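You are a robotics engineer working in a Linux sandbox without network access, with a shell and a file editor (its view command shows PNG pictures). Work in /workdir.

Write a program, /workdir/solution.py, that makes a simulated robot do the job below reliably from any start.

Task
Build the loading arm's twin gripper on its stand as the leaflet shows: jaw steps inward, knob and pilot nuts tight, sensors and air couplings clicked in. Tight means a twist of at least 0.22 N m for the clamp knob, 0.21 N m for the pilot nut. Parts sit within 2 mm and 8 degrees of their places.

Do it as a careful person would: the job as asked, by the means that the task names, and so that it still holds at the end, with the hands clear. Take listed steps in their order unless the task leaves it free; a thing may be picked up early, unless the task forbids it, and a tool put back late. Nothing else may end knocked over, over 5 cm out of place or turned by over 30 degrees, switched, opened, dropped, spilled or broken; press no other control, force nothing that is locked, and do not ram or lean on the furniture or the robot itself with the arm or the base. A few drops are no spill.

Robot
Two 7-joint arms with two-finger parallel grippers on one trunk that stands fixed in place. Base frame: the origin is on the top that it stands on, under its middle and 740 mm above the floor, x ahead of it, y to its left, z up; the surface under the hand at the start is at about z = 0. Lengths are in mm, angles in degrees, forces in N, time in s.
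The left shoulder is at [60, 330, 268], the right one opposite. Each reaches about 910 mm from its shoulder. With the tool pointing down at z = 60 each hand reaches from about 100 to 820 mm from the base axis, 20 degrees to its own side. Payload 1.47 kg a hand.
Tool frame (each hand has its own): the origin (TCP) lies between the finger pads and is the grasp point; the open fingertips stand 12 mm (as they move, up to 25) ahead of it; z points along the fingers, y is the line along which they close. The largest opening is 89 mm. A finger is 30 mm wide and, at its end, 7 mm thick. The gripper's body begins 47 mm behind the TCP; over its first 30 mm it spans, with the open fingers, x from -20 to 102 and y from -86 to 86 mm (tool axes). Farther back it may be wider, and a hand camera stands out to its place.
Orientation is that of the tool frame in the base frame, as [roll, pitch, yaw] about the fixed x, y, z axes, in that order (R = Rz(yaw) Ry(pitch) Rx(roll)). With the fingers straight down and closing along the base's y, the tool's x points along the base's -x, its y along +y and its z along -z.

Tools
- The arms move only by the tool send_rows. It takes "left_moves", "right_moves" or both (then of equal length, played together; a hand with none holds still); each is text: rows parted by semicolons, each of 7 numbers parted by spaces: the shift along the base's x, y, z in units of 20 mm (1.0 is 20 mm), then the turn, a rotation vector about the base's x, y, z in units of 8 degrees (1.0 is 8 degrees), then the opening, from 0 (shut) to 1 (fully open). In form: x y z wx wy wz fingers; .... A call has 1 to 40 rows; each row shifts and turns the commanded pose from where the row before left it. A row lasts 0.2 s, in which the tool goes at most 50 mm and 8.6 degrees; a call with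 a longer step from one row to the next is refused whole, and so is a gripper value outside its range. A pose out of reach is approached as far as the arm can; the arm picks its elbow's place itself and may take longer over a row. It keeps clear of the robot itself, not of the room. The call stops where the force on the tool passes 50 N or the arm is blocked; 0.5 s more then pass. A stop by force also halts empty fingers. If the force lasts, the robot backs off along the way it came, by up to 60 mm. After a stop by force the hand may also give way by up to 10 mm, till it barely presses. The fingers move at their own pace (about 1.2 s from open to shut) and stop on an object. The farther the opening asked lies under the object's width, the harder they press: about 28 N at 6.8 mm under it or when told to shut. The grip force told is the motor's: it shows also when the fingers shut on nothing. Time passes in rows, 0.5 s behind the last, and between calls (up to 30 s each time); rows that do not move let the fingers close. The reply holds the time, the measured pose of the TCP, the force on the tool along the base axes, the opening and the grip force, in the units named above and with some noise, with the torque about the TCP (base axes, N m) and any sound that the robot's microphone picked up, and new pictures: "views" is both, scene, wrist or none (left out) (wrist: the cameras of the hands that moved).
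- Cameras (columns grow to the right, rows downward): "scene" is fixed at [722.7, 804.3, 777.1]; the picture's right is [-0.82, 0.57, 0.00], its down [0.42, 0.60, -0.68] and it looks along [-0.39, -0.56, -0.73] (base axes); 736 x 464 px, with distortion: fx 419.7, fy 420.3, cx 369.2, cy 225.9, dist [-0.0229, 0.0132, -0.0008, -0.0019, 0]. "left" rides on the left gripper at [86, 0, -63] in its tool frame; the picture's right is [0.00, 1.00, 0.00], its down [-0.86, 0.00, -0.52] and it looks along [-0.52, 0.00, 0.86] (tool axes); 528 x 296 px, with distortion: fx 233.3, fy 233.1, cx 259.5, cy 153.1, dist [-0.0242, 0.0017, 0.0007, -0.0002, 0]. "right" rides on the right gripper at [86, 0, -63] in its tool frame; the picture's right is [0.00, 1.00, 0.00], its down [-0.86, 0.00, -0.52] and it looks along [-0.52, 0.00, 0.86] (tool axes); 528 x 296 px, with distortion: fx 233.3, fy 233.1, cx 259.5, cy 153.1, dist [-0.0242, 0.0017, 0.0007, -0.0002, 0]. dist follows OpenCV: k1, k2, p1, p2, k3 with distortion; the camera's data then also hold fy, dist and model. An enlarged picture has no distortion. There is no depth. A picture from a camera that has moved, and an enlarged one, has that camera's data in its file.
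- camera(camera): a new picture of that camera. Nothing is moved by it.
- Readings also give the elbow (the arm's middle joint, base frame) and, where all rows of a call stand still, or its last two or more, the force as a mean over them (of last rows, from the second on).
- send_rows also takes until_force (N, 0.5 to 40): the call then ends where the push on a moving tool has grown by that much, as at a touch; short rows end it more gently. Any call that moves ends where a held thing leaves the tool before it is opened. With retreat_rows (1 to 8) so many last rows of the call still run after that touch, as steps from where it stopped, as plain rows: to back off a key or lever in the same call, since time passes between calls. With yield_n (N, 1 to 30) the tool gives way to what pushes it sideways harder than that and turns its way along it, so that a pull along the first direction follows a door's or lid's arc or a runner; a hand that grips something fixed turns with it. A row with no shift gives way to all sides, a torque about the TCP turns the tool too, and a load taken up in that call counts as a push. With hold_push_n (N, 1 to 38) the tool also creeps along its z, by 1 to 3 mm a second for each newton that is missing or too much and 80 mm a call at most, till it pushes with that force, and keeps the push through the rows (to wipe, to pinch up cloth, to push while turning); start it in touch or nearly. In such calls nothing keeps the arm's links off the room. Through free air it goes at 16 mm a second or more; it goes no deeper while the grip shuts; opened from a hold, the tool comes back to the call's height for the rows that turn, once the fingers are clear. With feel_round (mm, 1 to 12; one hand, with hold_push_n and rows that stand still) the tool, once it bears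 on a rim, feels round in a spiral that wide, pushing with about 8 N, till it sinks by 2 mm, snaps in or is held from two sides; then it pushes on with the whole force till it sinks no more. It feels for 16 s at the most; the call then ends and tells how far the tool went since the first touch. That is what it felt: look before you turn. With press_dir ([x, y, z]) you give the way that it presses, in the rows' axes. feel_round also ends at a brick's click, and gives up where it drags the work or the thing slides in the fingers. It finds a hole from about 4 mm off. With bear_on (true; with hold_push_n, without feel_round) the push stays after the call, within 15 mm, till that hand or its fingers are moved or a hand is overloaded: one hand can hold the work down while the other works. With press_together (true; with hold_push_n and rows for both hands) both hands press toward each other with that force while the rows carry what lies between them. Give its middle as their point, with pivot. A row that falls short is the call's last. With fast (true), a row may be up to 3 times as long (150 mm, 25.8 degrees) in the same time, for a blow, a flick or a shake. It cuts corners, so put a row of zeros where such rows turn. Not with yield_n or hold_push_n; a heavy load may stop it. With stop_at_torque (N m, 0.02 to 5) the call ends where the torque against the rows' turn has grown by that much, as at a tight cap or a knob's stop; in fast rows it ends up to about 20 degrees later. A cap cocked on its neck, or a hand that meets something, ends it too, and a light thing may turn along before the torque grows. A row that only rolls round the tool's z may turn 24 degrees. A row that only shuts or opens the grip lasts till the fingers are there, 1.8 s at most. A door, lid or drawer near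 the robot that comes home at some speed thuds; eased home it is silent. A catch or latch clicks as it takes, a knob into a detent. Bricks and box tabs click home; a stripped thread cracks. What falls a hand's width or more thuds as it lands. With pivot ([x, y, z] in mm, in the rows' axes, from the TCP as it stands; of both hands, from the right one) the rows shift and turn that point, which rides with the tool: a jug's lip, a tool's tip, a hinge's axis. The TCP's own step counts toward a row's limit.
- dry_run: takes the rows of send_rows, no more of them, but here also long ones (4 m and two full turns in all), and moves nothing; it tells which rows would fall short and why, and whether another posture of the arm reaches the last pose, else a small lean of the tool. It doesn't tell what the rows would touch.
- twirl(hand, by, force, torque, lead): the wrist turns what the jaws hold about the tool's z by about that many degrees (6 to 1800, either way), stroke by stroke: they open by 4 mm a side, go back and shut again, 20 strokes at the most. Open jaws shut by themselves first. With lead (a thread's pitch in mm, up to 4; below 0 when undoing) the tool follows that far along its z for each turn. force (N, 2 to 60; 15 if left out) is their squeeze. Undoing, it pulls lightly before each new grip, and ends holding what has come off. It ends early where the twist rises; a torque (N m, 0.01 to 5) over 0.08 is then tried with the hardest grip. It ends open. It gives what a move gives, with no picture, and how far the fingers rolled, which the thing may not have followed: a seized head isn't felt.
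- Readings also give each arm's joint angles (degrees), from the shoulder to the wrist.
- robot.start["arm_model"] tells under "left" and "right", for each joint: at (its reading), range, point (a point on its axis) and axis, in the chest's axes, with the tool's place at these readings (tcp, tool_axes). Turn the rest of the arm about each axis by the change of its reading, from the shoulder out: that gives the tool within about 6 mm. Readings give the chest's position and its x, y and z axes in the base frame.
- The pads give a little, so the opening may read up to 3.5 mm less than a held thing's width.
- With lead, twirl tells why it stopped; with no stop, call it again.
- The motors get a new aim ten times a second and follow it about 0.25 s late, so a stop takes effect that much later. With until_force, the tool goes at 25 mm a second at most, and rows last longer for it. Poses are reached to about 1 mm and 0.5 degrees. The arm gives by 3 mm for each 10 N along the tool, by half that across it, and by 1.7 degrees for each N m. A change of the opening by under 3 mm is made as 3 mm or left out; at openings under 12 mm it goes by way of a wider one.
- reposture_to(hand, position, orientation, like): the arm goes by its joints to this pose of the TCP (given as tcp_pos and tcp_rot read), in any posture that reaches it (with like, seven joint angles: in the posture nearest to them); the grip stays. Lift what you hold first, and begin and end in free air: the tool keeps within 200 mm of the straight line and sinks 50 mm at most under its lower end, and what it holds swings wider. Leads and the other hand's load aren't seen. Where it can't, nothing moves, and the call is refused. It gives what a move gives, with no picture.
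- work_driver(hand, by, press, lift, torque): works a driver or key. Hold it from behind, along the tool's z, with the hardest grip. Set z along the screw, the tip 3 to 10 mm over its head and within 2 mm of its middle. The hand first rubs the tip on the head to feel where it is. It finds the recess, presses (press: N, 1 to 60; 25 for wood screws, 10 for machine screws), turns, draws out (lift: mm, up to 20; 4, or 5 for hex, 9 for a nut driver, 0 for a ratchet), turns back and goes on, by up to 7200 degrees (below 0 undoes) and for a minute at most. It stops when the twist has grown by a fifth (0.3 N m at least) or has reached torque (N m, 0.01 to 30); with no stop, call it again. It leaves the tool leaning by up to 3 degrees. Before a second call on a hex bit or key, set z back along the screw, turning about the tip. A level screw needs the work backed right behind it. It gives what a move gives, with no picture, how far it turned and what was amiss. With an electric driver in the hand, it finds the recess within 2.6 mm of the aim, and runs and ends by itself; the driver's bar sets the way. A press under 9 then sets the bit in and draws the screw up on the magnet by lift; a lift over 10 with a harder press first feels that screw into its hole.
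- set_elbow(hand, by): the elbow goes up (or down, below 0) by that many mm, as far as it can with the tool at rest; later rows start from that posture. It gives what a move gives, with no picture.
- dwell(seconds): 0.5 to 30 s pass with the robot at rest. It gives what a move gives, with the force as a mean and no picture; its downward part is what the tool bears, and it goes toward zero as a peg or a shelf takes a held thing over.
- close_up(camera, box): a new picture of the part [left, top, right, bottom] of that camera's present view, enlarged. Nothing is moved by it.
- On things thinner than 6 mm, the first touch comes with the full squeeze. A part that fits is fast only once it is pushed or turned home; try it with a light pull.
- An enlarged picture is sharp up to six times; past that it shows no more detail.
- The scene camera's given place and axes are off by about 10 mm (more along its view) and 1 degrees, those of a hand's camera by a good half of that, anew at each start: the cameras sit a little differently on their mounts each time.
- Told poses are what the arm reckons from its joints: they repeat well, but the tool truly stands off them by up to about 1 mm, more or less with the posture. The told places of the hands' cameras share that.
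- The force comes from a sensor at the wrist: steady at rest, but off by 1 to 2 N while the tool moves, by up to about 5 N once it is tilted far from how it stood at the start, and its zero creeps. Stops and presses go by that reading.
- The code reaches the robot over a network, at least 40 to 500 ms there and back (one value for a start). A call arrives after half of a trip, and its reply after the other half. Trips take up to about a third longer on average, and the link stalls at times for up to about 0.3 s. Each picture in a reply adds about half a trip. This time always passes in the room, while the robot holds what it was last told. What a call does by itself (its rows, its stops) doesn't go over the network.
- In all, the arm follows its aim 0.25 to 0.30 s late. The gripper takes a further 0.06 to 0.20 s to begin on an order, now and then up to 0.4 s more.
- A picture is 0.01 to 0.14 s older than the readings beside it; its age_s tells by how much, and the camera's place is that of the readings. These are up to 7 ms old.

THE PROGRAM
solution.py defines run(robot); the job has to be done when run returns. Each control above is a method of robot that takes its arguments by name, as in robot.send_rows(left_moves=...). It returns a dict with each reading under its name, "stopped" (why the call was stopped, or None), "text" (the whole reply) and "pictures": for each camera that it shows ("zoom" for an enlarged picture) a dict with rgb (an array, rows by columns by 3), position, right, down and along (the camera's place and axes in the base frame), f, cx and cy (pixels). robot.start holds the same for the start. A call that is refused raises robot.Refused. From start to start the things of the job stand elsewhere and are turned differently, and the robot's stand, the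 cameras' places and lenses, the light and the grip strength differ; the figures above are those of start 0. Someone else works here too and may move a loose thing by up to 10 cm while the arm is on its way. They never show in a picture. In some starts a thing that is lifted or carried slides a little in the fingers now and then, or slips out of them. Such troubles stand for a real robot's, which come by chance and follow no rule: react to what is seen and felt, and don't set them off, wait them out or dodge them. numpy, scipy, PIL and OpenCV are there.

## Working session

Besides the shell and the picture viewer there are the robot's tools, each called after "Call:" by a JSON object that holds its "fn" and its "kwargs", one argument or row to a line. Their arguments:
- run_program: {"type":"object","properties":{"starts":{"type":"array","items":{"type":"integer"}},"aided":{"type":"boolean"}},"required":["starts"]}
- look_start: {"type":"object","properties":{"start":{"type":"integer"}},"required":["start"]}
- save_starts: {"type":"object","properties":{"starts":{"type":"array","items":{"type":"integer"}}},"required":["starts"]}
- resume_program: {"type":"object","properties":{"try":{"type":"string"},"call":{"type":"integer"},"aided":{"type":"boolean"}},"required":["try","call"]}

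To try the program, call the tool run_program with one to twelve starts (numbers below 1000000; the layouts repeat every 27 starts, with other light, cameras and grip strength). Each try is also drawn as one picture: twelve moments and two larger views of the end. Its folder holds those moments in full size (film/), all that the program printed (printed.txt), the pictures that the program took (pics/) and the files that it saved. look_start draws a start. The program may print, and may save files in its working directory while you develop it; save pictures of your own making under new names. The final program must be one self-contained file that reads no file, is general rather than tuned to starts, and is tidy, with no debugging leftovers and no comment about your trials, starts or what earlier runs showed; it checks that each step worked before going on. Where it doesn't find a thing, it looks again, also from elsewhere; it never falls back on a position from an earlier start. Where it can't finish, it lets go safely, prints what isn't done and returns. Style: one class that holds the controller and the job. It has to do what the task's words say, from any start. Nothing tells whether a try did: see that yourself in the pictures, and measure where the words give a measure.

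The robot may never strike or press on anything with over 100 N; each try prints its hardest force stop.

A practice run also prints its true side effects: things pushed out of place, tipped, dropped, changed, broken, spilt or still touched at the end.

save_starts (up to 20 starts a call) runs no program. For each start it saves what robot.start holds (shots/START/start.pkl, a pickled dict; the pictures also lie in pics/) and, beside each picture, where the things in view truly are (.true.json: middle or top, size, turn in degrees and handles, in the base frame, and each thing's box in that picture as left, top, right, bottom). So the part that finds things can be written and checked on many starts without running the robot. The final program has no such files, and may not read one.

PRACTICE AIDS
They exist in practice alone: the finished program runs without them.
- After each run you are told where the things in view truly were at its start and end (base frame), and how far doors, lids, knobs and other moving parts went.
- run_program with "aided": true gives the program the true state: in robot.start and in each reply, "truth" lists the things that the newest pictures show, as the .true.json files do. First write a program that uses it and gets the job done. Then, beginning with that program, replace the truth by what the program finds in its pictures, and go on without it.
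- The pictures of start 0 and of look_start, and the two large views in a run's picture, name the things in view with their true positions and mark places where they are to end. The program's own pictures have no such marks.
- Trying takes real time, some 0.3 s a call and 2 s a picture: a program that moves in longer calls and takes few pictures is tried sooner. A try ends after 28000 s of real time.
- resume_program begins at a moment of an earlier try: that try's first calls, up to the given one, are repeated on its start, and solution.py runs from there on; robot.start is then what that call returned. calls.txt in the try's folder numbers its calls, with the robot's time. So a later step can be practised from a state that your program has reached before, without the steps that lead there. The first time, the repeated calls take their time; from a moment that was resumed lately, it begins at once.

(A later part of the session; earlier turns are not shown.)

```bash
cd /workdir; cat src/a_geometry.py src/b_models.py
```

```text
"""Builds the twin gripper on its stand, in the order of the leaflet.

Things are found by matching solid models against the hand cameras' pictures. Every move is
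checked against a model of the bench, and every step is checked by feel and by sight.
Lengths are in mm and angles in degrees; a pose is a 4 x 4 matrix.
"""
import itertools

import cv2
import numpy as np
from scipy.spatial.transform import Rotation

# ---------------------------------------------------------------- poses

UP = np.array([0.0, 0.0, 1.0])


def turn(vector):
    return cv2.Rodrigues(np.radians(np.asarray(vector, float)))[0]


def turn_vector(rotation):
    return np.degrees(Rotation.from_matrix(rotation).as_rotvec())


def frame(x=0.0, y=0.0, z=0.0, roll=0.0, pitch=0.0, yaw=0.0):
    (cr, cp, cy), (sr, sp, sy) = (f(np.radians([roll, pitch, yaw])) for f in (np.cos, np.sin))
    return np.array([[cy * cp, cy * sp * sr - sy * cr, cy * sp * cr + sy * sr, x],
                     [sy * cp, sy * sp * sr + cy * cr, sy * sp * cr - cy * sr, y],
                     [-sp, cp * sr, cp * cr, z],
                     [0.0, 0.0, 0.0, 1.0]])


def pose_of(position, rotation):
    pose = np.eye(4)
    pose[:3, :3], pose[:3, 3] = rotation, position
    return pose


def inverse(pose):
    return pose_of(-pose[:3, :3].T @ pose[:3, 3], pose[:3, :3].T)


def place(pose, points):
    return np.asarray(points, float) @ pose[:3, :3].T + pose[:3, 3]


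def nudged(pose, change):
    """The pose shifted by change[:3] and turned about its origin by change[3:], in outer axes."""
    return pose_of(pose[:3, 3] + change[:3], turn(change[3:6]) @ pose[:3, :3])


def raised(pose, height):
    return pose_of(pose[:3, 3] + height * UP, pose[:3, :3])


def gap(a, b):
    """The shift and the turn between two poses."""
    cosine = (np.trace(a[:3, :3].T @ b[:3, :3]) - 1) / 2
    return np.linalg.norm(a[:3, 3] - b[:3, 3]), np.degrees(np.arccos(np.clip(cosine, -1, 1)))


def tilt(pose):
    return np.degrees(np.arccos(np.clip(pose[2, 2], -1, 1)))


def heading(vector):
    return np.degrees(np.arctan2(vector[1], vector[0]))


def wrapped(angle):
    return (angle + 180) % 360 - 180


def unit(vector):
    return vector / (np.linalg.norm(vector, axis=-1, keepdims=True) + 1e-12)


def line(start, end, stride=40.0, swing=8.0):
    """Poses on the straight way from start (left out) to end."""
    change = np.r_[end[:3, 3] - start[:3, 3], turn_vector(end[:3, :3] @ start[:3, :3].T)]
    shift, angle = gap(start, end)
    count = max(1, int(np.ceil(max(shift / stride, angle / swing))))
    return [nudged(start, change * (i + 1) / count) for i in range(count)]


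# ---------------------------------------------------------------- solids

def lathe(profile, colour, x=0.0, y=0.0, pose=None):
    """A turned solid given by (radius, height) pairs; without a colour it is a hole."""
    profile = np.array(profile, float)
    radius, low, high = profile[:, 0].max(), profile[0, 1], profile[-1, 1]
    ring = np.exp(1j * np.linspace(0, 2 * np.pi, 16, endpoint=False))
    corners = [(r * c.real, r * c.imag, z) for r, z in profile for c in ring]
    return dict(round=True, shape=profile, colour=colour, corners=np.array(corners),
                pose=frame(x, y) if pose is None else pose,
                low=np.array([-radius, -radius, low]), high=np.array([radius, radius, high]))


def prism(outline, low, high, colour, pose=None):
    """A solid raised from a convex, anticlockwise outline."""
    outline = np.array(outline, float)
    corners = np.array([(x, y, z) for z in (low, high) for x, y in outline])
    return dict(round=False, shape=outline, colour=colour, corners=corners,
                pose=frame() if pose is None else pose, low=corners.min(0), high=corners.max(0))


def block(x0, x1, y0, y1, low, high, colour, pose=None, corner=0.0):
    outline = [(x0 + corner, y0), (x1 - corner, y0), (x1, y0 + corner), (x1, y1 - corner),
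               (x1 - corner, y1), (x0 + corner, y1), (x0, y1 - corner), (x0, y0 + corner)]
    return prism(outline if corner else outline[::2], low, high, colour, pose)


def post(radius, low, high, colour, x=0.0, y=0.0, chamfer=0.0):
    top = [(radius, high - chamfer), (radius - chamfer, high)] if chamfer else [(radius, high)]
    return lathe([(radius, low)] + top, colour, x, y)


def hole(radius, low, high, x=0.0, y=0.0, chamfer=0.7):
    return post(radius, low, high, None, x, y) if not chamfer else lathe(
        [(radius, low), (radius, high - chamfer), (radius + chamfer, high)], None, x, y)


def bounds(solids, pose):
    """The bounding boxes and cylinders of solids, one row each: pose inverse, half size, round."""
    rows = [np.r_[inverse(pose @ s['pose'] @ frame(*(s['low'] + s['high']) / 2))[:3].ravel(),
                  (s['high'] - s['low']) / 2, s['round']] for s in solids if s['colour']]
    return np.array(rows).reshape(-1, 16)


def in_bounds_axes(boxes, points):
    maps = boxes[:, :12].reshape(-1, 3, 4)
    return points @ maps[:, :, :3].transpose(0, 2, 1) + maps[:, None, :, 3]


def distances(boxes, points):
    """The signed distance from each bounding shape (rows) to each point (columns)."""
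    local = np.abs(in_bounds_axes(boxes, points))
    rounds = boxes[:, 15] > 0
    local[rounds, :, 0] = np.hypot(local[rounds, :, 0], local[rounds, :, 1])
    local[rounds, :, 1] = -1e3
    local -= boxes[:, None, 12:15]
    return np.linalg.norm(np.maximum(local, 0), axis=2) + np.minimum(local.max(2), 0)


def hidden_by(boxes, points, eye):
    """Which points have one of the bounding shapes between them and the eye."""
    if not len(boxes) or not len(points):
        return np.zeros(len(points), bool)
    start = in_bounds_axes(boxes, points)
    way = in_bounds_axes(boxes, eye[None]) - start + 1e-9
    half = boxes[:, None, 12:15]
    ends = np.stack([(-half - start) / way, (half - start) / way])
    enter, leave = ends.min(0).max(2), ends.max(0).min(2)
    a, b = (way[..., :2] ** 2).sum(2), (start[..., :2] * way[..., :2]).sum(2)
    root = np.sqrt(np.maximum(b * b - a * ((start[..., :2] ** 2).sum(2) - half[..., 0] ** 2), 0))
    rounds = boxes[:, 15:] > 0
    enter = np.where(rounds, np.maximum(enter, (-b - root) / a), enter)
    leave = np.where(rounds, np.minimum(leave, (-b + root) / a), leave)
    return (np.minimum(leave, 1) - np.maximum(enter, 0) > 0.006).any(0)


def within(solids, points, skin=0.15):
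    """Which points lie in the material of a model; holes count after the solids before them."""
    full = np.zeros(len(points), bool)
    for solid in solids:
        margin = skin if solid['colour'] else -skin
        local = place(inverse(solid['pose']), points)
        near = np.flatnonzero(((local > solid['low'] + margin)
                               & (local < solid['high'] - margin)).all(1))
        local, shape = local[near], solid['shape']
        if solid['round']:
            hit = np.hypot(*local[:, :2].T) < np.interp(local[:, 2], *shape.T[::-1]) - margin
        else:
            inward = unit(np.roll(shape, -1, 0) - shape)[:, ::-1] * [-1, 1]
            hit = (local[:, :2] @ inward.T - (shape * inward).sum(1) > margin).all(1)
        full[near[hit]] = bool(solid['colour'])
    return full


def edge_points(solids, eye, spacing):
    """Points on the edges and outlines of a model that the eye sees, and their directions."""
    points, directions = [], []
    for solid in solids:
        shape, lines, arcs = solid['shape'], [], []
        if solid['round']:
            x, y, z = place(inverse(solid['pose']), eye)
            for radius, height in shape:
                count = max(10, int(2 * np.pi * radius / spacing))
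                ring = np.exp(2j * np.pi * np.arange(count) / count)
                arcs.append(np.c_[radius * ring.real, radius * ring.imag, np.full(count, height),
                                  -ring.imag, ring.real, np.zeros(count)])
            for (r0, z0), (r1, z1) in zip(shape, shape[1:]):
                cosine = (r0 + (r1 - r0) * (z - z0) / (z1 - z0)) / (np.hypot(x, y) + 1e-9)
                if solid['colour'] and abs(cosine) < 1:
                    for angle in np.arctan2(y, x) + np.arccos(cosine) * np.array([1, -1]):
                        c, s = np.cos(angle), np.sin(angle)
                        lines.append((r0 * c, r0 * s, z0, r1 * c, r1 * s, z1))
        else:
            low, high = solid['low'][2], solid['high'][2]
            sides = unit(np.roll(shape, -1, 0) - shape)
            for a, b, bend in zip(shape, np.roll(shape, -1, 0), (sides * np.roll(sides, 1, 0)).sum(1)):
                lines += [(*a, low, *b, low), (*a, high, *b, high)] + [(*a, low, *a, high)] * int(bend < 0.8)
        if lines:
            start, way = np.hsplit(np.array(lines), 2)
            way = way - start
            counts = np.round(np.linalg.norm(way, axis=1) / spacing).astype(int)
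            index = np.repeat(np.arange(len(lines)), counts)
            share = (np.arange(len(index)) - (np.cumsum(counts) - counts)[index] + 0.5) / counts[index]
            arcs.append(np.c_[start[index] + share[:, None] * way[index], unit(way[index])])
        found = np.vstack(arcs)
        points.append(place(solid['pose'], found[:, :3]))
        directions.append(found[:, 3:] @ solid['pose'][:3, :3].T)
    points, directions = np.vstack(points), np.vstack(directions)
    for steps in (np.array([0.4, 0.9, 1.6, 2.6]), np.r_[4:20:2.0, 20:64:4.0]):
        rays = points[:, None] + steps[:, None] * unit(eye - points)[:, None]
        seen = ~within(solids, rays.reshape(-1, 3)).reshape(-1, len(steps)).any(1)
        points, directions = points[seen], directions[seen]
    return points, directions


# ---------------------------------------------------------------- the things of the job

BAR_SEAT = 28.0             # heights over the bench, on the stand
BAR_TOP = 40.0
RODS = (-85.0, 85.0)
SLOTS = (90.0, 210.0, 330.0)
SOCKET_X, SOCKET_Y = 146.0, 15.0
RACK_TOP = 15.5
RACK_HOLES = {'sensor': (-60.0, -20.0), 'coupling': (20.0, 60.0)}


def polar(radius, angle):
    return radius * np.cos(np.radians(angle)), radius * np.sin(np.radians(angle))


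def stand_model():
    solids = [block(-149.6, 149.6, -47.7, 47.7, 0, 10, 'green'), post(30, 10, 27.4, 'blue'),
              post(4, 28, 56, 'grey', chamfer=1), block(-120.3, -29.9, -45.8, -34.4, 10, 10.1, 'white'),
              post(4, 28, 39, 'grey', -36, chamfer=1), post(3, 28, 39, 'grey', 36, chamfer=1)]
    for side in (frame(), frame(yaw=180)):
        solids += [block(29, 140, -8, 8, 10, 27.7, 'green', side),
                   block(106.2, 129.8, -23.8, 23.8, 10, 27.7, 'green', side)]
    return solids


def bar_model():
    solids = [block(-161.8, 161.8, -28.9, 28.9, 0, 11.9, 'blue', corner=5),
              hole(4.3, 0, 11.9), hole(4.2, 0, 11.9, -36), hole(3.2, 0, 11.9, 36)]
    for rod in RODS:
        solids.append(post(4, 11.9, 85.8, 'grey', rod, chamfer=1))
        solids += [post(2.7, 11.9, 17.4, 'grey', rod + x, y, 0.8) for x, y in (polar(20, a) for a in SLOTS)]
    for x in (-SOCKET_X, SOCKET_X):
        solids += [post(9.6, 11.9, 12, 'yellow', x, SOCKET_Y), hole(5.25, 0, 12, x, SOCKET_Y),
                   post(9.6, 11.9, 12, 'white', x, -SOCKET_Y), hole(3.75, 0, 12, x, -SOCKET_Y)]
    return solids


def body_model():
    solids = [lathe([(29, 0), (29, 12), (29, 25.4)], 'grey')]
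    land = [polar(29, a) for a in np.linspace(-47, 47, 14)] + [polar(13.2, 30.5), polar(13.2, -30.5)]
    for angle in SLOTS:
        solids += [prism(land, 25.4, 35.6, 'grey', frame(yaw=angle + 60)),
                   block(27.5, 34, -5.8, 5.8, 17.6, 25.4, 'grey', frame(yaw=angle)),
                   post(2.45, 25.4, 33.6, 'grey', *polar(18.55, angle), 0.8)]
    return solids + [hole(11, 12, 25.4, chamfer=0), hole(4.4, 0, 12)]


def rack_model():
    holes = [hole(radius, 3, RACK_TOP, x, chamfer=0.5)
             for kind, radius in (('sensor', 5.2), ('coupling', 3.65)) for x in RACK_HOLES[kind]]
    return [block(-85, 85, -18, 18, 0, RACK_TOP, 'white', corner=4)] + holes


MODELS = {
    'stand': stand_model(),
    'rack': rack_model(),
    'rest': [block(-110, -90, -38, 38, 0, 12, 'wood'), block(90, 110, -38, 38, 0, 12, 'wood'),
             block(-90, 90, -8, 8, 0, 6, 'wood')],
    'bar': bar_model(),
    'knob': [post(10, 0, 10, 'black'), post(17.6, 10, 32, 'black', chamfer=1), hole(4.3, 0, 32, chamfer=1.2)],
    'body': body_model(),
    'piston': [lathe([(9.8, 0), (10.4, 0.6), (10.4, 21.6), (9.8, 22.2)], 'gold'),
               post(7.9, 22.2, 44.9, 'gold', chamfer=0.7), hole(4.4, 0, 44.9)],
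    'jaw': [block(-13, 12.9, -5.9, 5.9, 0, 9.6, 'black'), block(0.2, 12.9, -5.9, 5.9, 9.6, 17.8, 'black'),
            block(7.4, 12.9, -5.9, 5.9, 17.8, 28.8, 'black'), hole(2.75, 0, 9.6, -6.6, chamfer=0.6)],
    'cover': [post(24, 0, 4.6, 'red', chamfer=0.75), post(13, 4.6, 23.8, 'red', chamfer=0.75),
              hole(8.3, 0, 23.8)],
    'nut': [lathe([(12.4, 0), (13.7, 1.5), (13.7, 20.3), (12.4, 21.8)], 'grey'), hole(4.3, 0, 21.8, chamfer=1.5)],
    'coupling': [lathe([(2.7, 0), (3.4, 0.8), (3.4, 10)], 'gold'), post(8, 10, 15, 'gold'),
                 post(6.5, 15, 34, 'white'), post(7, 34, 38, 'blue', chamfer=0.8)],
    'sensor': [lathe([(4.1, 0), (4.9, 0.8), (4.9, 9.9)], 'grey'), post(8, 9.9, 13.9, 'grey'),
               post(6.5, 13.9, 35.9, 'yellow'), post(6.5, 35.9, 43.7, 'black', chamfer=1.5)],
}

# The leaflet on its easel and the wall behind it, in the stand's frame.
SURROUNDINGS = [block(-212, 212, 0, 345, -12, 0, 'white', frame(0, 242, 0, roll=66)),
                block(-212, 212, 290, 460, 0, 90, 'white'), block(-212, 212, 340, 460, 0, 220, 'white'),
                block(-1500, 1500, 452, 700, -50, 1500, 'white')]
```

```bash
cd /workdir; cat src/c_arm.py src/d_vision.py
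```

```text
# ---------------------------------------------------------------- the robot

HANDS = ('left', 'right')
SHOULDERS = {'left': np.array([60.0, 330.0, 268.0]), 'right': np.array([60.0, -330.0, 268.0])}
UPPER_ARM, FOREARM = np.hypot(52.5, 293.0), np.hypot(77.5, 342.5)
WRIST_OFFSET, HAND_LENGTH = 76.0, 247.0
FULL_OPENING = 89.0
DOWNWARD = frame(roll=180)
CAMERA_MOUNT = frame(86, 0, -63, pitch=-31.1) @ frame(yaw=90)
MAST = [post(72, 0, 70, 'grey', -45), block(-130, 60, -45, 45, 45, 110, 'black'),
        post(50, 0, 1200, 'black', -70)]


def posture(hand, pose):
    """Joint angles, elbow and wrist for a tool pose with the elbow up; None if out of easy reach."""
    shoulder, along = SHOULDERS[hand], pose[:3, 2]
    offset = (pose[:3, 3] - shoulder) * [1, 1, 0]
    for _ in range(6):
        offset = unit(offset - along * (offset @ along))
        wrist = pose[:3, 3] - HAND_LENGTH * along - WRIST_OFFSET * offset - shoulder
        span = np.linalg.norm(wrist)
        reach = np.clip(span, 140, UPPER_ARM + FOREARM - 8)
        outward = unit(wrist * [1, 1, 0])
        slope = np.arctan2(wrist @ outward, wrist[2])
        upper = slope - np.arccos((UPPER_ARM ** 2 + reach ** 2 - FOREARM ** 2) / (2 * UPPER_ARM * reach))
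        lower = slope + np.arccos((FOREARM ** 2 + reach ** 2 - UPPER_ARM ** 2) / (2 * FOREARM * reach))
        lower += np.arctan2(77.5, 342.5)
        forearm = np.sin(lower) * outward + np.cos(lower) * UP
        offset = offset + unit(forearm - along * (forearm @ along))
    offset = unit(offset)
    if span != reach or wrist @ outward < 70:
        return None
    hinge, across = unit(np.cross(forearm, along)), np.cross(UP, outward)
    sense = 1 if hand == 'right' else -1
    lift = upper - np.arctan2(52.5, 293.0)
    joints = np.degrees([sense * np.arctan2(outward[1], outward[0]), lift, 0, lower - lift,
                         sense * np.arctan2(np.cross(across, hinge) @ forearm, across @ hinge),
                         np.arccos(forearm @ along),
                         sense * np.arctan2(np.cross(offset, pose[:3, 0]) @ along, offset @ pose[:3, 0])])
    if (np.abs(joints) > [165, 105, 1, 178, 110, 165, 163]).any() or joints[5] < 12:
        return None
    return joints, shoulder + UPPER_ARM * (np.sin(upper) * outward + np.cos(upper) * UP), shoulder + wrist


def arm_terms(hand, pose, wrist_angle):
    """A tool pose as bearing, radius, height, lean and roll, all relative to the arm's base."""
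    offset = pose[:3, 3] - SHOULDERS[hand] * [1, 1, 0]
    bearing = heading(offset)
    relative = turn([0, 0, -bearing]) @ pose[:3, :3] @ DOWNWARD[:3, :3]
    lean = unit(np.cross(UP, relative[:, 2])) * tilt(relative)
    roll = heading((turn(-lean) @ relative)[:, 0])
    expected = wrist_angle * (1 if hand == 'left' else -1)
    return np.array([bearing, np.hypot(*offset[:2]), offset[2], *lean[:2], expected + wrapped(roll - expected)])


def arm_pose(hand, terms):
    bearing, radius, height, lean_x, lean_y, roll = terms
    return (frame(*SHOULDERS[hand][:2], yaw=bearing) @ pose_of([radius, 0, height], turn([lean_x, lean_y, 0]))
            @ frame(yaw=roll) @ DOWNWARD)


def fingertip(opening):
    """How far the fingertips stand ahead of the tool's origin."""
    return np.sqrt(55.0 ** 2 - (opening / 2 - 9) ** 2) - 30.0


def finger_solids(opening):
    tip, inner = fingertip(opening), opening / 2
    solids = []
    for side in (frame(), frame(yaw=180)):
        solids += [block(-15.5, 15.5, inner, inner + 7, tip - 42, tip, 'black', side),
                   block(-10, 10, inner + 6, inner + 13, tip - 44, tip - 9, 'black', side),
                   block(-15, 15, inner - 2, inner + 18, tip - 65, tip - 40, 'black', side)]
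    return solids


def hand_balls(opening):
    """The hand as balls (x, y, z, radius) in the tool's frame."""
    tip, inner = fingertip(opening), opening / 2
    knuckle = np.interp(opening, [13, 36, 62, 89], [52, 62, 72, 80]), np.interp(opening, [13, 89], [-46, -72])
    balls = []
    for side in (-1, 1):
        balls += [(x, side * (inner + y), tip - z, 1) for x in np.linspace(-14, 14, 6)
                  for y in (1, 6) for z in (1, 7, 14, 22, 30, 38)]
        balls += [(x, side * (inner + 9), tip - z, 3.5) for x in (-6, 0, 6) for z in (13, 20, 28, 36)]
        balls += [(x, side * (inner + 8), tip - 47, 8) for x in (-8, 8)]
        balls += [(0, side * (inner + 8 + s * (knuckle[0] - inner - 8)), tip - 47 + s * (knuckle[1] - tip + 47), 8)
                  for s in (0.33, 0.67, 1)]
    balls += [(x, y, -58, 11) for x in (-10, 10) for y in np.linspace(-42, 42, 8)]
    balls += [(0, y, z, r) for z, r in ((-80, 28), (-110, 33), (-140, 38)) for y in (-24, 0, 24)]
    balls += [(-42, y, z, 17) for y in (-8, 8) for z in (-95, -110)]
    balls += [(92, 0, -79, 23), (70, 0, -100, 10), (52, 0, -112, 10), (0, 0, -175, 56), (0, 0, -230, 55)]
    return np.array(balls, float)


def arm_balls(hand, elbow, wrist):
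    shoulder = SHOULDERS[hand]
    return np.array([(*(shoulder + elbow) / 2, 75), (*elbow, 75), (*(2 * elbow + wrist) / 3, 70),
                     (*(elbow + 2 * wrist) / 3, 65), (*wrist, 65)])


def arm_base(hand):
    x, y = SHOULDERS[hand][:2]
    return [post(64, 0, 12, 'white', x, y), post(47, 12, 340, 'white', x, y),
            block(x - 95, x - 40, y - 30, y + 30, 20, 65, 'white')]


# ---------------------------------------------------------------- seeing

def pixels(view, points):
    """Where points, given in the camera's frame, show in its picture."""
    depth = np.maximum(points[..., 2:], 1.0)
    return view['centre'] + view['f'] * points[..., :2] / depth


def camera_pose(picture):
    axes = np.c_[picture['right'], picture['down'], picture['along']]
    return pose_of(picture['position'], Rotation.from_matrix(axes).as_matrix())


def on_plane(view, pixel, height):
    """The point at a height over the bench that a pixel shows."""
    ray = view['pose'][:3, :3] @ np.r_[(np.asarray(pixel) - view['centre']) / view['f'], 1]
    return view['pose'][:3, 3] + ray * (height - view['pose'][2, 3]) / min(ray[2], -1e-3)


def nearest_edges(view, spots, normals, reach):
    """For each spot the way along its normal to the likeliest edge, and how clear that edge is."""
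    steps = np.arange(-reach - 1, reach + 1.01, 0.5)
    grid = (spots[:, None] + steps[:, None] * normals[:, None]).astype(np.float32)
    profile = cv2.remap(view['image'], grid[..., 0], grid[..., 1], cv2.INTER_LINEAR,
                        borderMode=cv2.BORDER_REPLICATE)
    slope = np.linalg.norm(profile[:, 2:] - profile[:, :-2], axis=2)
    before, peak, after, steps = slope[:, :-2], slope[:, 1:-1], slope[:, 2:], steps[2:-2]
    contrast = (peak / (0.05 * profile[:, 2:-2].mean(2) + view['grain'])) ** 2
    clarity = np.where((peak >= before) & (peak > after), contrast / (contrast + 1), 0)
    best = np.arange(len(spots)), np.argmax(clarity * np.exp(-1.5 * (steps / reach) ** 2), 1)
    bend = np.minimum(before[best] - 2 * peak[best] + after[best], -1e-6)
    return steps[best[1]] + np.clip(0.25 * (before[best] - after[best]) / bend, -0.5, 0.5), clarity[best]


def seen_edges(view, solids, pose, camera, blockers):
    """The edge points of a model that show in a view, with their directions, in the model's frame."""
    to_camera = inverse(camera) @ pose
    size = max(np.max(s['high'] - s['low']) for s in solids)
    spacing = np.clip(4 * np.linalg.norm(to_camera[:3, 3]) / view['f'], max(1.0, size / 120), 3.0)
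    points, directions = edge_points(solids, inverse(to_camera)[:3, 3], spacing)
    local = place(to_camera, points)
    spots = pixels(view, local)
    keep = (local[:, 2] > 20) & (spots > 3).all(1) & (spots < np.array(view['image'].shape[1::-1]) - 4).all(1)
    keep &= np.abs((unit(local) * (directions @ to_camera[:3, :3].T)).sum(1)) < 0.97
    keep[keep] = ~hidden_by(blockers, place(pose, points[keep]), camera[:3, 3])
    return points[keep], directions[keep]


def fit_edges(sights, spread, reaches):
    """Finds the unknowns that lay models' edges on the pictures' edges.

    A sight is (view, solids, blockers, poses), where poses(unknowns) gives the model's and the
    camera's pose. The unknowns start at zero and are expected within spread; reaches lists, round
    by round, how far from the model an edge is sought. Returns the unknowns and, for each sight,
    the share of its edge points that lie on a clear edge.
    """
    spread = np.asarray(spread, float)
    free, unknowns = np.flatnonzero(spread > 0), np.zeros(len(spread))
    edges, shares = {}, np.zeros(len(sights))
    for round_, reach in enumerate(reaches):
        slopes, misses = [np.diag(3 / spread[free])], [-3 * unknowns[free] / spread[free]]
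        for i, (view, solids, blockers, poses) in enumerate(sights):
            pose, camera = poses(unknowns)
            if round_ % 4 == 0:
                edges[i] = seen_edges(view, solids, pose, camera, blockers)
            points, directions = edges[i]
            if len(points) < 12:
                shares[i] = 0
                continue
            local = place(inverse(camera) @ pose, points)
            spots = pixels(view, local)
            tangents = unit(pixels(view, place(inverse(camera) @ pose, points + 0.1 * directions)) - spots)
            normals = tangents[:, ::-1] * [-1, 1]
            scale = view['f'] / np.median(local[:, 2])
            window = max(2.0, reach * scale)
            miss, clarity = nearest_edges(view, spots, normals, window)
            weight = np.sqrt(clarity / (1 + (miss / (0.35 * window)) ** 2))
            slope = np.empty((len(points), len(free)))
            for column, j in enumerate(free):
                pose, camera = poses(unknowns + 0.01 * (np.arange(len(spread)) == j))
                moved = pixels(view, place(inverse(camera) @ pose, points))
                slope[:, column] = ((moved - spots) * normals).sum(1) / 0.01
            slopes.append(slope * weight[:, None])
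            misses.append(miss * weight)
            shares[i] = np.mean(clarity * np.exp(-(miss / max(1.3, 0.4 * scale)) ** 2))
        if len(free):
            unknowns[free] += np.linalg.lstsq(np.vstack(slopes), np.concatenate(misses), rcond=None)[0]
    return unknowns, shares


def fit_pose(views, solids, pose, spread, reaches, blockers=None):
    """A model's pose fitted to views, and the share of its edges that are found."""
    sights = [(view, solids, view['fingers'] if blockers is None else np.vstack([view['fingers'], blockers]),
               lambda change, view=view: (nudged(pose, change), view['pose'])) for view in views]
    change, shares = fit_edges(sights, spread, reaches)
    return nudged(pose, change), shares.mean()


def plan_view(picture, height, cell):
    """A picture laid flat on a plane over the bench: rows run along x, columns along y."""
    x, y = np.meshgrid(np.arange(0, 900, cell), np.arange(-700, 700, cell), indexing='ij')
    local = place(inverse(camera_pose(picture)), np.stack([x, y, np.full(x.shape, height)], -1))
    flat = local[..., :2] / np.maximum(local[..., 2:], 1)
    square = np.minimum((flat ** 2).sum(2, keepdims=True), 2.5)
    k1, k2 = picture.get('dist', (0, 0))[:2]
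    spots = ([picture['cx'], picture['cy']] + picture['f'] * flat * (1 + k1 * square + k2 * square ** 2))
    spots = spots.astype(np.float32)
    return cv2.remap(picture['rgb'], spots[..., 0], spots[..., 1], cv2.INTER_LINEAR)


def rough_stand(pictures):
    """Where the green plate with the blue hub shows best in wide pictures, and how well."""
    cell, green, blue, count = 5.0, 0, 0, 0
    for picture in pictures:
        flat = plan_view(picture, 18.0, cell).astype(np.float32)
        shown = flat.sum(2) > 0
        if shown.sum() < 500:
            continue
        tone = np.log(flat + 8)
        tone -= np.median(tone[shown], axis=0)
        red_part, green_part, blue_part = tone.transpose(2, 0, 1)
        green += shown * np.clip((green_part - red_part - 0.12) / 0.15, 0, 1) * (green_part > blue_part - 0.12)
        blue += shown * (blue_part - red_part > 0.4) * (blue_part > green_part + 0.15)
        count += shown
    green, blue = (np.float32(m / np.sqrt(np.maximum(count, 1))) for m in (green, blue))
    x, y = np.meshgrid(*[np.arange(-36, 37) * cell] * 2, indexing='ij')
    hub = cv2.filter2D(blue, -1, np.float32(np.hypot(x, y) < 30), borderType=cv2.BORDER_CONSTANT)
    best = 0.0, None
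    for yaw in np.arange(-180, 0, 3.0):
        along, across = np.abs(place(frame(yaw=-yaw), np.stack([x, y, 0 * x], -1)))[..., :2].transpose(2, 0, 1)
        plate = (along < 150) & (across < 48)
        mask = np.float32(plate & (np.hypot(x, y) > 30)) - 0.7 * (~plate & (along < 170) & (across < 70))
        score = (cv2.filter2D(green, -1, np.float32(mask), borderType=cv2.BORDER_CONSTANT) + hub) / plate.sum()
        i, j = np.unravel_index(np.argmax(score), score.shape)
        if score[i, j] > best[0]:
            best = score[i, j], frame(i * cell, j * cell - 700, yaw=yaw)
    return best[1], best[0]
```

View /workdir/start0/pics/000_scene.png

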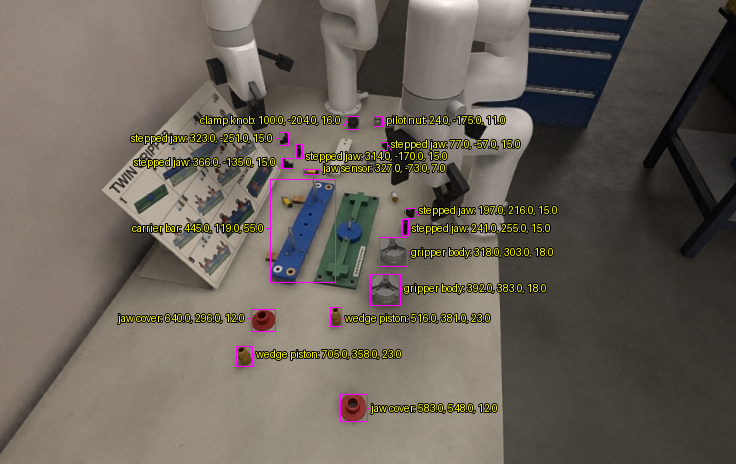

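```bash
cd /workdir; cat dev/x0.py; cat lay.py; ls dev; ls runs/006_start0 | head -50; cat shots/0/pics/*scene*.true.json | head -60; ls shots/0 shots/0/pics
```

```text
import numpy as np, cv2, pickle, time
from scipy.spatial.transform import Rotation as Rot
def eul(r): return Rot.from_euler('xyz',r,degrees=True).as_matrix()
def rv(v): return Rot.from_rotvec(np.radians(v)).as_matrix()
def Rz(a): return rv([0,0,a])
DOWN=eul([180,0,180])
CAMP=np.array([86,0,-63.]); a_=np.arctan2(.517,.856)
CAMR=np.array([[0,1,0],[-np.cos(a_),0,-np.sin(a_)],[-np.sin(a_),0,np.cos(a_)]]).T
class X:
    def __init__(s,robot):
        s.r=robot; s.last=dict(robot.start); s.g={h:s.last[h+'_width']/89 for h in('left','right')}; s.n=0
    def upd(s,r):
        s.last.update(r); return r
    def pose(s,h): return np.array(s.last[h+'_tcp_pos']),eul(s.last[h+'_tcp_rot'])
    def rows(s,h,dp,dr,g=None,step=45,n=None,tail=0,**kw):
        if g is not None: s.g[h]=g
        dp=np.array(dp,float);dr=np.array(dr,float)
        n=n or max(1,int(np.ceil(max(np.linalg.norm(dp)/step,np.linalg.norm(dr)/8.3))))
        row=' '.join('%.4f'%v for v in [*(dp/20/n),*(dr/8/n),min(1,s.g[h])])
        z='0 0 0 0 0 0 %.4f'%min(1,s.g[h])
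        kw.setdefault('views','none')
        return s.upd(s.r.send_rows(**{h+'_moves':';'.join([row]*n+[z]*tail)},**kw))
    def move(s,h,p,R,**kw):
        p0,R0=s.pose(h)
        r=s.rows(h,np.array(p)-p0,np.degrees(Rot.from_matrix(R@R0.T).as_rotvec()),**kw)
        p1,R1=s.pose(h)
        print('move',h,np.round(p,1),'err',np.round(p1-p,1),np.degrees(Rot.from_matrix(R1@R.T).as_rotvec()).round(2),r['stopped'],r[h+'_joint angles'],r[h+'_contact_force'],r['t'])
        return r
    def viewpose(s,P,dist,az,lean):
        R=Rz(az)@rv([0,31.1-lean,0])@DOWN
        C=np.array(P)-dist*(R@CAMR[:,2])
        return C-R@CAMP,R
    def zoom(s,h,P,name,k=3):
        p,R=s.pose(h); c=CAMR.T@(R.T@(np.array(P)-p)-CAMP)
        u,v=259.5+233.3*c[0]/c[2],153.1+233.3*c[1]/c[2]
        w,hh=528/k,296/k
        l=min(max(u-w/2,0),528-w);t=min(max(v-hh/2,0),296-hh)
        r=s.r.close_up(camera=h,box=[l,t,l+w,t+hh])
        z=r['pictures']['zoom']; z=dict(z); z['tcp']=(p,R)
        pickle.dump(z,open(name+'.pkl','wb')); cv2.imwrite(name+'.png',z['rgb'][:,:,::-1])
        return r
SH={'left':np.array([60,330,268.]),'right':np.array([60,-330,268.])}
def ik(h,p,R):
    z=R[:,2];S=SH[h];e=np.array([*(p-S)[:2],0.]);e-=z*(e@z);e/=np.linalg.norm(e)
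    A,B=np.hypot(52.5,293),np.hypot(77.5,342.5)
    for _ in range(12):
        d=p-247*z-76*e-S;r=np.hypot(*d[:2]);L=np.linalg.norm(d)
        if L>A+B-2 or L<136:return None
        az=np.arctan2(d[1],d[0]);o=np.array([np.cos(az),np.sin(az),0])
        t=np.arctan2(r,d[2]);t1=t-np.arccos((A*A+L*L-B*B)/(2*A*L));t2=t+np.arccos((B*B+L*L-A*A)/(2*B*L))
        j2=t1-np.arctan2(52.5,293);tf=t2+np.arctan2(77.5,342.5)
        f=np.sin(tf)*o+[0,0,np.cos(tf)]
        e2=f-(f@z)*z;e2/=np.linalg.norm(e2);e=e+e2;e/=np.linalg.norm(e)
    n=np.cross(f,z);n/=np.linalg.norm(n);y=np.array([-o[1],o[0],0])
    j5=np.arctan2(np.cross(y,n)@f,y@n);j7=np.arctan2(np.cross(e,R[:,0])@z,e@R[:,0])
    sg=1 if h=='right' else -1
    return np.degrees([sg*az,j2,0,tf-j2,sg*j5,np.arccos(f@z),sg*j7])
def go(x,h,p,R):
    q=ik(h,np.array(p,float),R)
    r=x.upd(x.r.reposture_to(hand=h,position=list(map(float,p)),orientation=list(Rot.from_matrix(R).as_euler('xyz',degrees=True)),like=list(q)))
    print('rep',h,np.round(p),q.round(),r[h+'_joint angles'],r['stopped'],r['t'],np.round(x.pose(h)[0]-p,1))
import json,numpy as np,cv2
col={'carrier bar':(200,80,0),'gripper body':(130,130,130),'wedge piston':(0,140,200),'jaw cover':(0,0,220),'stepped jaw':(0,0,0),'clamp knob':(80,0,80),'pilot nut':(160,160,0),'jaw sensor':(0,220,220),'air coupling':(255,150,150)}
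tiles=[]
for s in range(20):
    T=json.load(open(f'shots/{s}/pics/000_scene.true.json'))['things']
    im=np.full((300,360,3),255,np.uint8)
    P=lambda x,y:(int(180-y*0.22),int(250-x*0.22))
    for y in(330,-330):
        cv2.circle(im,P(60,y),14,(200,200,200),-1);cv2.circle(im,P(60,y),int(760*.22),(200,230,200),1)
    for t in T:
        x,y,z=t['centre']
        if t['name']=='carrier bar':
            a=np.radians(t['yaw']);d=162*np.array([np.cos(a),np.sin(a)])
            cv2.line(im,P(x-d[0],y-d[1]),P(x+d[0],y+d[1]),col[t['name']],12)
            cv2.circle(im,P(x+d[0],y+d[1]),3,(255,255,255),-1)
        else: cv2.circle(im,P(x,y),max(2,int(t['size'][0]*.11)),col[t['name']],-1)
    cv2.putText(im,str(s),(5,20),0,.7,(0,0,0),2);cv2.rectangle(im,(0,0),(359,299),(0,0,0),1)
    tiles.append(im)
    print(s,T[0]['centre'],T[0]['yaw'],[ (t['name'],t['tilt']) for t in T if t['tilt']>3], 'maxreach',max(min(np.hypot(t['centre'][0]-60,t['centre'][1]-y) for y in(330,-330)) for t in T).round(),'min',min(min(np.hypot(t['centre'][0]-60,t['centre'][1]-y) for y in(330,-330)) for t in T).round())
cv2.imwrite('v/lay.png',np.vstack([np.hstack(tiles[i:i+5]) for i in range(0,20,5)]))
eng.py
x0.py
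bar_done.pkl
bar_done.png
bar_hover.pkl
bar_hover.png
body_hover.pkl
body_hover.png
body_pre.pkl
body_pre.png
calls.txt
cover_hover.pkl
cover_hover.png
cover_pre.pkl
cover_pre.png
film
film.png
jaw_hover.pkl
jaw_hover.png
jaw_pre.pkl
jaw_pre.png
nut_done.pkl
nut_done.png
nut_hover.pkl
nut_hover.png
nut_pre.pkl
nut_pre.png
pics
piston_hover.pkl
piston_hover.png
piston_pre.pkl
piston_pre.png
printed.txt
solution.py
{"time_s": 0.0, "things": [{"name": "carrier bar", "centre": [445.0, 119.0, 55.0], "size": [324.0, 58.0, 86.0], "yaw": 43.0, "tilt": 0, "foot_top_z": [12.0, 98.0], "box": [270, 179, 335, 282]}, {"name": "gripper body", "centre": [392.0, 383.0, 18.0], "size": [65.0, 63.0, 36.0], "yaw": 23.0, "tilt": 0, "foot_top_z": [0.0, 36.0], "box": [370, 274, 400, 305]}, {"name": "wedge piston", "centre": [705.0, 358.0, 23.0], "size": [21.0, 21.0, 45.0], "yaw": -174.0, "tilt": 0, "foot_top_z": [0.0, 45.0], "box": [236, 346, 252, 366]}, {"name": "jaw cover", "centre": [640.0, 296.0, 12.0], "size": [48.0, 48.0, 24.0], "yaw": 132.0, "tilt": 0, "foot_top_z": [0.0, 24.0], "box": [251, 309, 275, 331]}, {"name": "stepped jaw", "centre": [241.0, 255.0, 15.0], "size": [26.0, 12.0, 29.0], "yaw": -127.0, "tilt": 0, "foot_top_z": [0.0, 29.0], "box": [402, 219, 408, 235]}, {"name": "stepped jaw", "centre": [366.0, -135.0, 15.0], "size": [26.0, 12.0, 29.0], "yaw": -35.0, "tilt": 0, "foot_top_z": [0.0, 29.0], "box": [282, 158, 293, 168]}, {"name": "stepped jaw", "centre": [323.0, -251.0, 15.0], "size": [26.0, 12.0, 29.0], "yaw": -180.0, "tilt": 0, "foot_top_z": [0.0, 29.0], "box": [279, 132, 288, 145]}, {"name": "gripper body", "centre": [318.0, 303.0, 18.0], "size": [65.0, 63.0, 36.0], "yaw": -87.0, "tilt": 0, "foot_top_z": [0.0, 36.0], "box": [379, 237, 407, 266]}, {"name": "wedge piston",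 "centre": [516.0, 381.0, 23.0], "size": [21.0, 21.0, 45.0], "yaw": 125.0, "tilt": 0, "foot_top_z": [0.0, 45.0], "box": [330, 307, 341, 326]}, {"name": "jaw cover", "centre": [583.0, 548.0, 12.0], "size": [48.0, 48.0, 24.0], "yaw": 61.0, "tilt": 0, "foot_top_z": [0.0, 24.0], "box": [340, 394, 367, 421]}, {"name": "stepped jaw", "centre": [77.0, -57.0, 15.0], "size": [26.0, 12.0, 29.0], "yaw": 92.0, "tilt": 0, "foot_top_z": [0.0, 29.0], "box": [381, 142, 387, 150]}, {"name": "stepped jaw", "centre": [197.0, 216.0, 15.0], "size": [26.0, 12.0, 29.0], "yaw": 92.0, "tilt": 0, "foot_top_z": [0.0, 29.0], "box": [405, 208, 415, 218]}, {"name": "stepped jaw", "centre": [314.0, -170.0, 15.0], "size": [26.0, 12.0, 29.0], "yaw": -127.0, "tilt": 0, "foot_top_z": [0.0, 29.0], "box": [296, 144, 302, 158]}, {"name": "clamp knob", "centre": [100.0, -204.0, 16.0], "size": [36.0, 36.0, 32.0], "yaw": 79.0, "tilt": 0, "foot_top_z": [0.0, 32.0], "box": [347, 116, 359, 129]}, {"name": "pilot nut", "centre": [24.0, -175.0, 11.0], "size": [28.0, 28.0, 22.0], "yaw": -10.0, "tilt": 0, "foot_top_z": [0.0, 22.0], "box": [373, 116, 382, 126]}, {"name": "jaw sensor", "centre": [327.0, -73.0, 7.0], "size": [16.0, 16.0, 44.0], "yaw": -145.0, "tilt": 93, "foot_top_z": [-3.0, 18.0], "box": [303, 169, 319, 174]}]}shots/0:
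pics
start.pkl

shots/0/pics:
000_left.json
000_left.png
000_left.true.json
000_right.json
000_right.png
000_right.true.json
000_scene.json
000_scene.png
000_scene.true.json
```

```bash
cd /workdir; cat mont.py; cat dev/eng.py | head -150; ls v
```

```text
import sys,cv2,numpy as np
def mont(files,cols,out='/workdir/v/a.png',scale=1):
    ims=[cv2.imread(f) if isinstance(f,str) else f for f in files]
    if scale!=1: ims=[cv2.resize(i,None,fx=scale,fy=scale,interpolation=cv2.INTER_AREA if scale<1 else cv2.INTER_CUBIC) for i in ims]
    H=max(i.shape[0] for i in ims);W=max(i.shape[1] for i in ims)
    rows=(len(ims)+cols-1)//cols
    M=np.zeros((rows*H,cols*W,3),np.uint8)
    for k,i in enumerate(ims):
        if i.ndim==2:i=cv2.cvtColor(i,cv2.COLOR_GRAY2BGR)
        y,x=k//cols*H,k%cols*W
        M[y:y+i.shape[0],x:x+i.shape[1]]=i
        if isinstance(files[k],str): cv2.putText(M,files[k].split('/')[-1][:-4],(x+3,y+14),0,.45,(0,255,255),1)
    cv2.imwrite(out,M)
if __name__=='__main__': mont(sys.argv[3:],int(sys.argv[1]),scale=float(sys.argv[2]))
import numpy as np, cv2
from scipy.spatial.transform import Rotation
from scipy.ndimage import map_coordinates

def turn(v):
    return cv2.Rodrigues(np.radians(np.asarray(v,float)))[0]
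def frame(p=(0,0,0),R=None):
    T=np.eye(4);T[:3,3]=p
    if R is not None:T[:3,:3]=R if np.ndim(R)==2 else turn([0,0,R])
    return T
def inv(T):
    return frame(-T[:3,:3].T@T[:3,3],T[:3,:3].T)
def apply(T,P): return np.asarray(P,float)@T[:3,:3].T+T[:3,3]
def step(x): return frame(x[:3],turn(x[3:6]))

def lathe(profile,at=(0,0,0),cut=False):
    return dict(kind='lathe',shape=np.array(profile,float),T=frame(at),cut=cut)
def prism(outline,z0,z1,T=None):
    return dict(kind='prism',shape=np.array(outline,float),z=(z0,z1),T=np.eye(4) if T is None else T,cut=False)
def box(x0,x1,y0,y1,z0,z1,T=None,c=0):
    o=[(x0,y0),(x1,y0),(x1,y1),(x0,y1)] if not c else [(x0+c,y0),(x1-c,y0),(x1,y0+c),(x1,y1-c),(x1-c,y1),(x0+c,y1),(x0,y1-c),(x0,y0+c)]
    return prism(o,z0,z1,T)
def pin(x,y,r,z0,z1,c): return lathe([(r,z0),(r,z1-c),(r-c,z1)],(x,y,0))
def bore(x,y,r,z0,z1,c): return lathe([(r,z0),(r,z1-c),(r+c,z1)],(x,y,0),True)

def inside(model,P,skin=0.15):
    full=np.zeros(len(P),bool)
    for s in model:
        Q=apply(inv(s['T']),P);sh=s['shape'];e=-skin if s['cut'] else skin
        z0,z1=(sh[0,1],sh[-1,1]) if s['kind']=='lathe' else s['z']
        i=np.flatnonzero((Q[:,2]>z0+e)&(Q[:,2]<z1-e));Q=Q[i]
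        if s['kind']=='lathe':
            hit=np.hypot(Q[:,0],Q[:,1])<np.interp(Q[:,2],sh[:,1],sh[:,0])-e
        else:
            hit=np.ones(len(Q),bool)
            for a,b in zip(sh,np.roll(sh,-1,0)):
                d=(b-a)/np.linalg.norm(b-a)
                hit&=(Q[:,1]-a[1])*d[0]-(Q[:,0]-a[0])*d[1]>e
        full[i[hit]]=not s['cut']
    return full

def edges(model,eye,n=None,gap=1.5):
    P,D=[],[];cnt=[]
    it=iter(n) if n is not None else None
    def num(L,m):
        k=next(it) if it else max(m,int(L/gap));cnt.append(k);return k
    for s in model:
        p,d=[],[];sh=s['shape']
        def line(a,b):
            a=np.array(a);b=np.array(b);k=num(np.linalg.norm(b-a),0)
            p.append(a+((np.arange(k)+.5)/max(k,1))[:,None]*(b-a));d.append(np.tile(b-a,(k,1)))
        if s['kind']=='lathe':
            c=apply(inv(s['T']),eye);rho=np.hypot(c[0],c[1]);phi=np.arctan2(c[1],c[0])
            for r,z in sh:
                k=num(2*np.pi*r,12);a=np.arange(k)*2*np.pi/k
                p.append(np.c_[r*np.cos(a),r*np.sin(a),np.full(k,z)]);d.append(np.c_[-np.sin(a),np.cos(a),np.zeros(k)])
            for (r0,z0),(r1,z1) in zip(sh,sh[1:]):
                if z1-z0<1.5 or s['cut']:continue
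                k=np.clip((r0+(r1-r0)*(c[2]-z0)/(z1-z0))/rho,-1,1)
                for a in(phi+np.arccos(k),phi-np.arccos(k)):
                    line([r0*np.cos(a),r0*np.sin(a),z0],[r1*np.cos(a),r1*np.sin(a),z1])
        else:
            z0,z1=s['z']
            for o,a,b in zip(np.roll(sh,1,0),sh,np.roll(sh,-1,0)):
                line([*a,z0],[*b,z0]);line([*a,z1],[*b,z1])
                if (a-o)@(b-a)<.8*np.linalg.norm(a-o)*np.linalg.norm(b-a):line([*a,z0],[*a,z1])
        P.append(apply(s['T'],np.vstack(p)));D.append(np.vstack(d)@s['T'][:3,:3].T)
    P=np.vstack(P);D=np.vstack(D)
    return P,D/np.linalg.norm(D,axis=1)[:,None],cnt
RAY=np.r_[np.arange(.4,6,.5),np.arange(6,30,1.5),np.arange(30,100,4)]
def visible(model,P,eye):
    d=eye-P;d/=np.linalg.norm(d,axis=1)[:,None]
    return ~inside(model,(P[:,None]+RAY[:,None]*d[:,None]).reshape(-1,3)).reshape(len(P),-1).any(1)
def pixel(v,Q):
    return np.stack([v['cx']+v['f']*Q[...,0]/Q[...,2],v['cy']+v['f']*Q[...,1]/Q[...,2]],-1)
def prep(v):
    g=cv2.GaussianBlur(v['rgb'].astype(np.float32),(0,0),1.0)
    v['img']=g
    v['cam']=frame(v['position'],Rotation.from_matrix(np.c_[v['right'],v['down'],v['along']]).as_matrix())
    return v
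def search(v,uv,nr,w):
    t=np.arange(-w-1,w+1.01,.5);xy=(uv[:,None]+t[:,None]*nr[:,None]).astype(np.float32)
    s=cv2.remap(v['img'],xy[...,0],xy[...,1],cv2.INTER_LINEAR,borderMode=cv2.BORDER_REPLICATE)
    g=np.linalg.norm(s[:,2:]-s[:,:-2],axis=2);lv=s[:,2:-2].mean(2)
    a,b,c=g[:,:-2],g[:,1:-1],g[:,2:];t=t[2:-2]
    q=b/(lv+25);q=np.where((b>=a)&(b>c),q*q/(q*q+.06**2),0)
    k=np.argmax(q*np.exp(-(t/w)**2*1.5),1);i=np.arange(len(uv))
    a,b,c=a[i,k],b[i,k],c[i,k]
    return t[k]+.25*(a-c)/np.minimum(a-2*b+c,-1e-6)*(q[i,k]>0),q[i,k]
def draw(v,model,T,cam,im=None,sc=2,gap=1.0,col=(0,255,0)):
    if im is None: im=cv2.resize((255*(v['rgb'][:,:,::-1]/255.)**.6).astype(np.uint8),None,fx=sc,fy=sc,interpolation=cv2.INTER_CUBIC)
    M=inv(cam)@T;eye=inv(M)[:3,3]
    P,D,_=edges(model,eye,gap=gap);P=P[visible(model,P,eye)]
    for x,y in (pixel(v,apply(M,P))+.5)*sc-.5:
        if abs(x)<5000 and abs(y)<5000: cv2.circle(im,(int(x*16),int(y*16)),12,col,-1,cv2.LINE_AA,4)
    return im
def gfit(obs,x,sig,widths,gap=1.5,verbose=True):
    """obs: list of (view, fn(x)->(model, cam_from_obj))"""
    x=np.array(x,float);x0=x.copy();sig=np.array(sig,float);free=np.flatnonzero(sig>0)
    for w in widths:
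        Js,rs=[],[];info=[]
        for v,fn in obs:
            m,M=fn(x);eye=inv(M)[:3,3];P,D,cnt=edges(m,eye,gap=gap)
            Q=apply(M,P);uv=pixel(v,Q);H,W=v['rgb'].shape[:2]
            ok=(Q[:,2]>20)&(uv[:,0]>3)&(uv[:,0]<W-4)&(uv[:,1]>3)&(uv[:,1]<H-4)
            ok[ok]=visible(m,P[ok],eye)
            if ok.sum()<5: continue
            t=pixel(v,apply(M,P+.1*D))-uv;t/=np.linalg.norm(t,axis=1)[:,None]+1e-9;nr=np.c_[-t[:,1],t[:,0]][ok]
            wp=max(2,w*v['f']/np.median(Q[ok,2]))
            d,q=search(v,uv[ok],nr,wp)
            wt=np.sqrt(q/(1+(d/(.35*wp))**2))
            J=np.zeros((len(d),len(free)))
            for k,j in enumerate(free):
                y=x.copy();y[j]+=.01;m2,M2=fn(y)
                P2=P if m2 is m else edges(m2,eye,cnt)[0]
                J[:,k]=((pixel(v,apply(M2,P2[ok]))-uv[ok])*nr).sum(1)/.01
            Js.append(J*wt[:,None]);rs.append(d*wt);info.append((round(float(np.mean(q*(abs(d)<1.5))),2),round(float(np.median(abs(d[q>.5]))),2)))
        J=np.vstack(Js+[np.diag(3/sig[free])]);r=np.concatenate(rs+[3*(x0-x)[free]/sig[free]])
        x[free]+=np.linalg.lstsq(J,r,rcond=None)[0]
    if verbose:print(info)
    return x
a.png
b.png
lay.png
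m0.png
m12.png
m16.png
m4.png
m8.png
```

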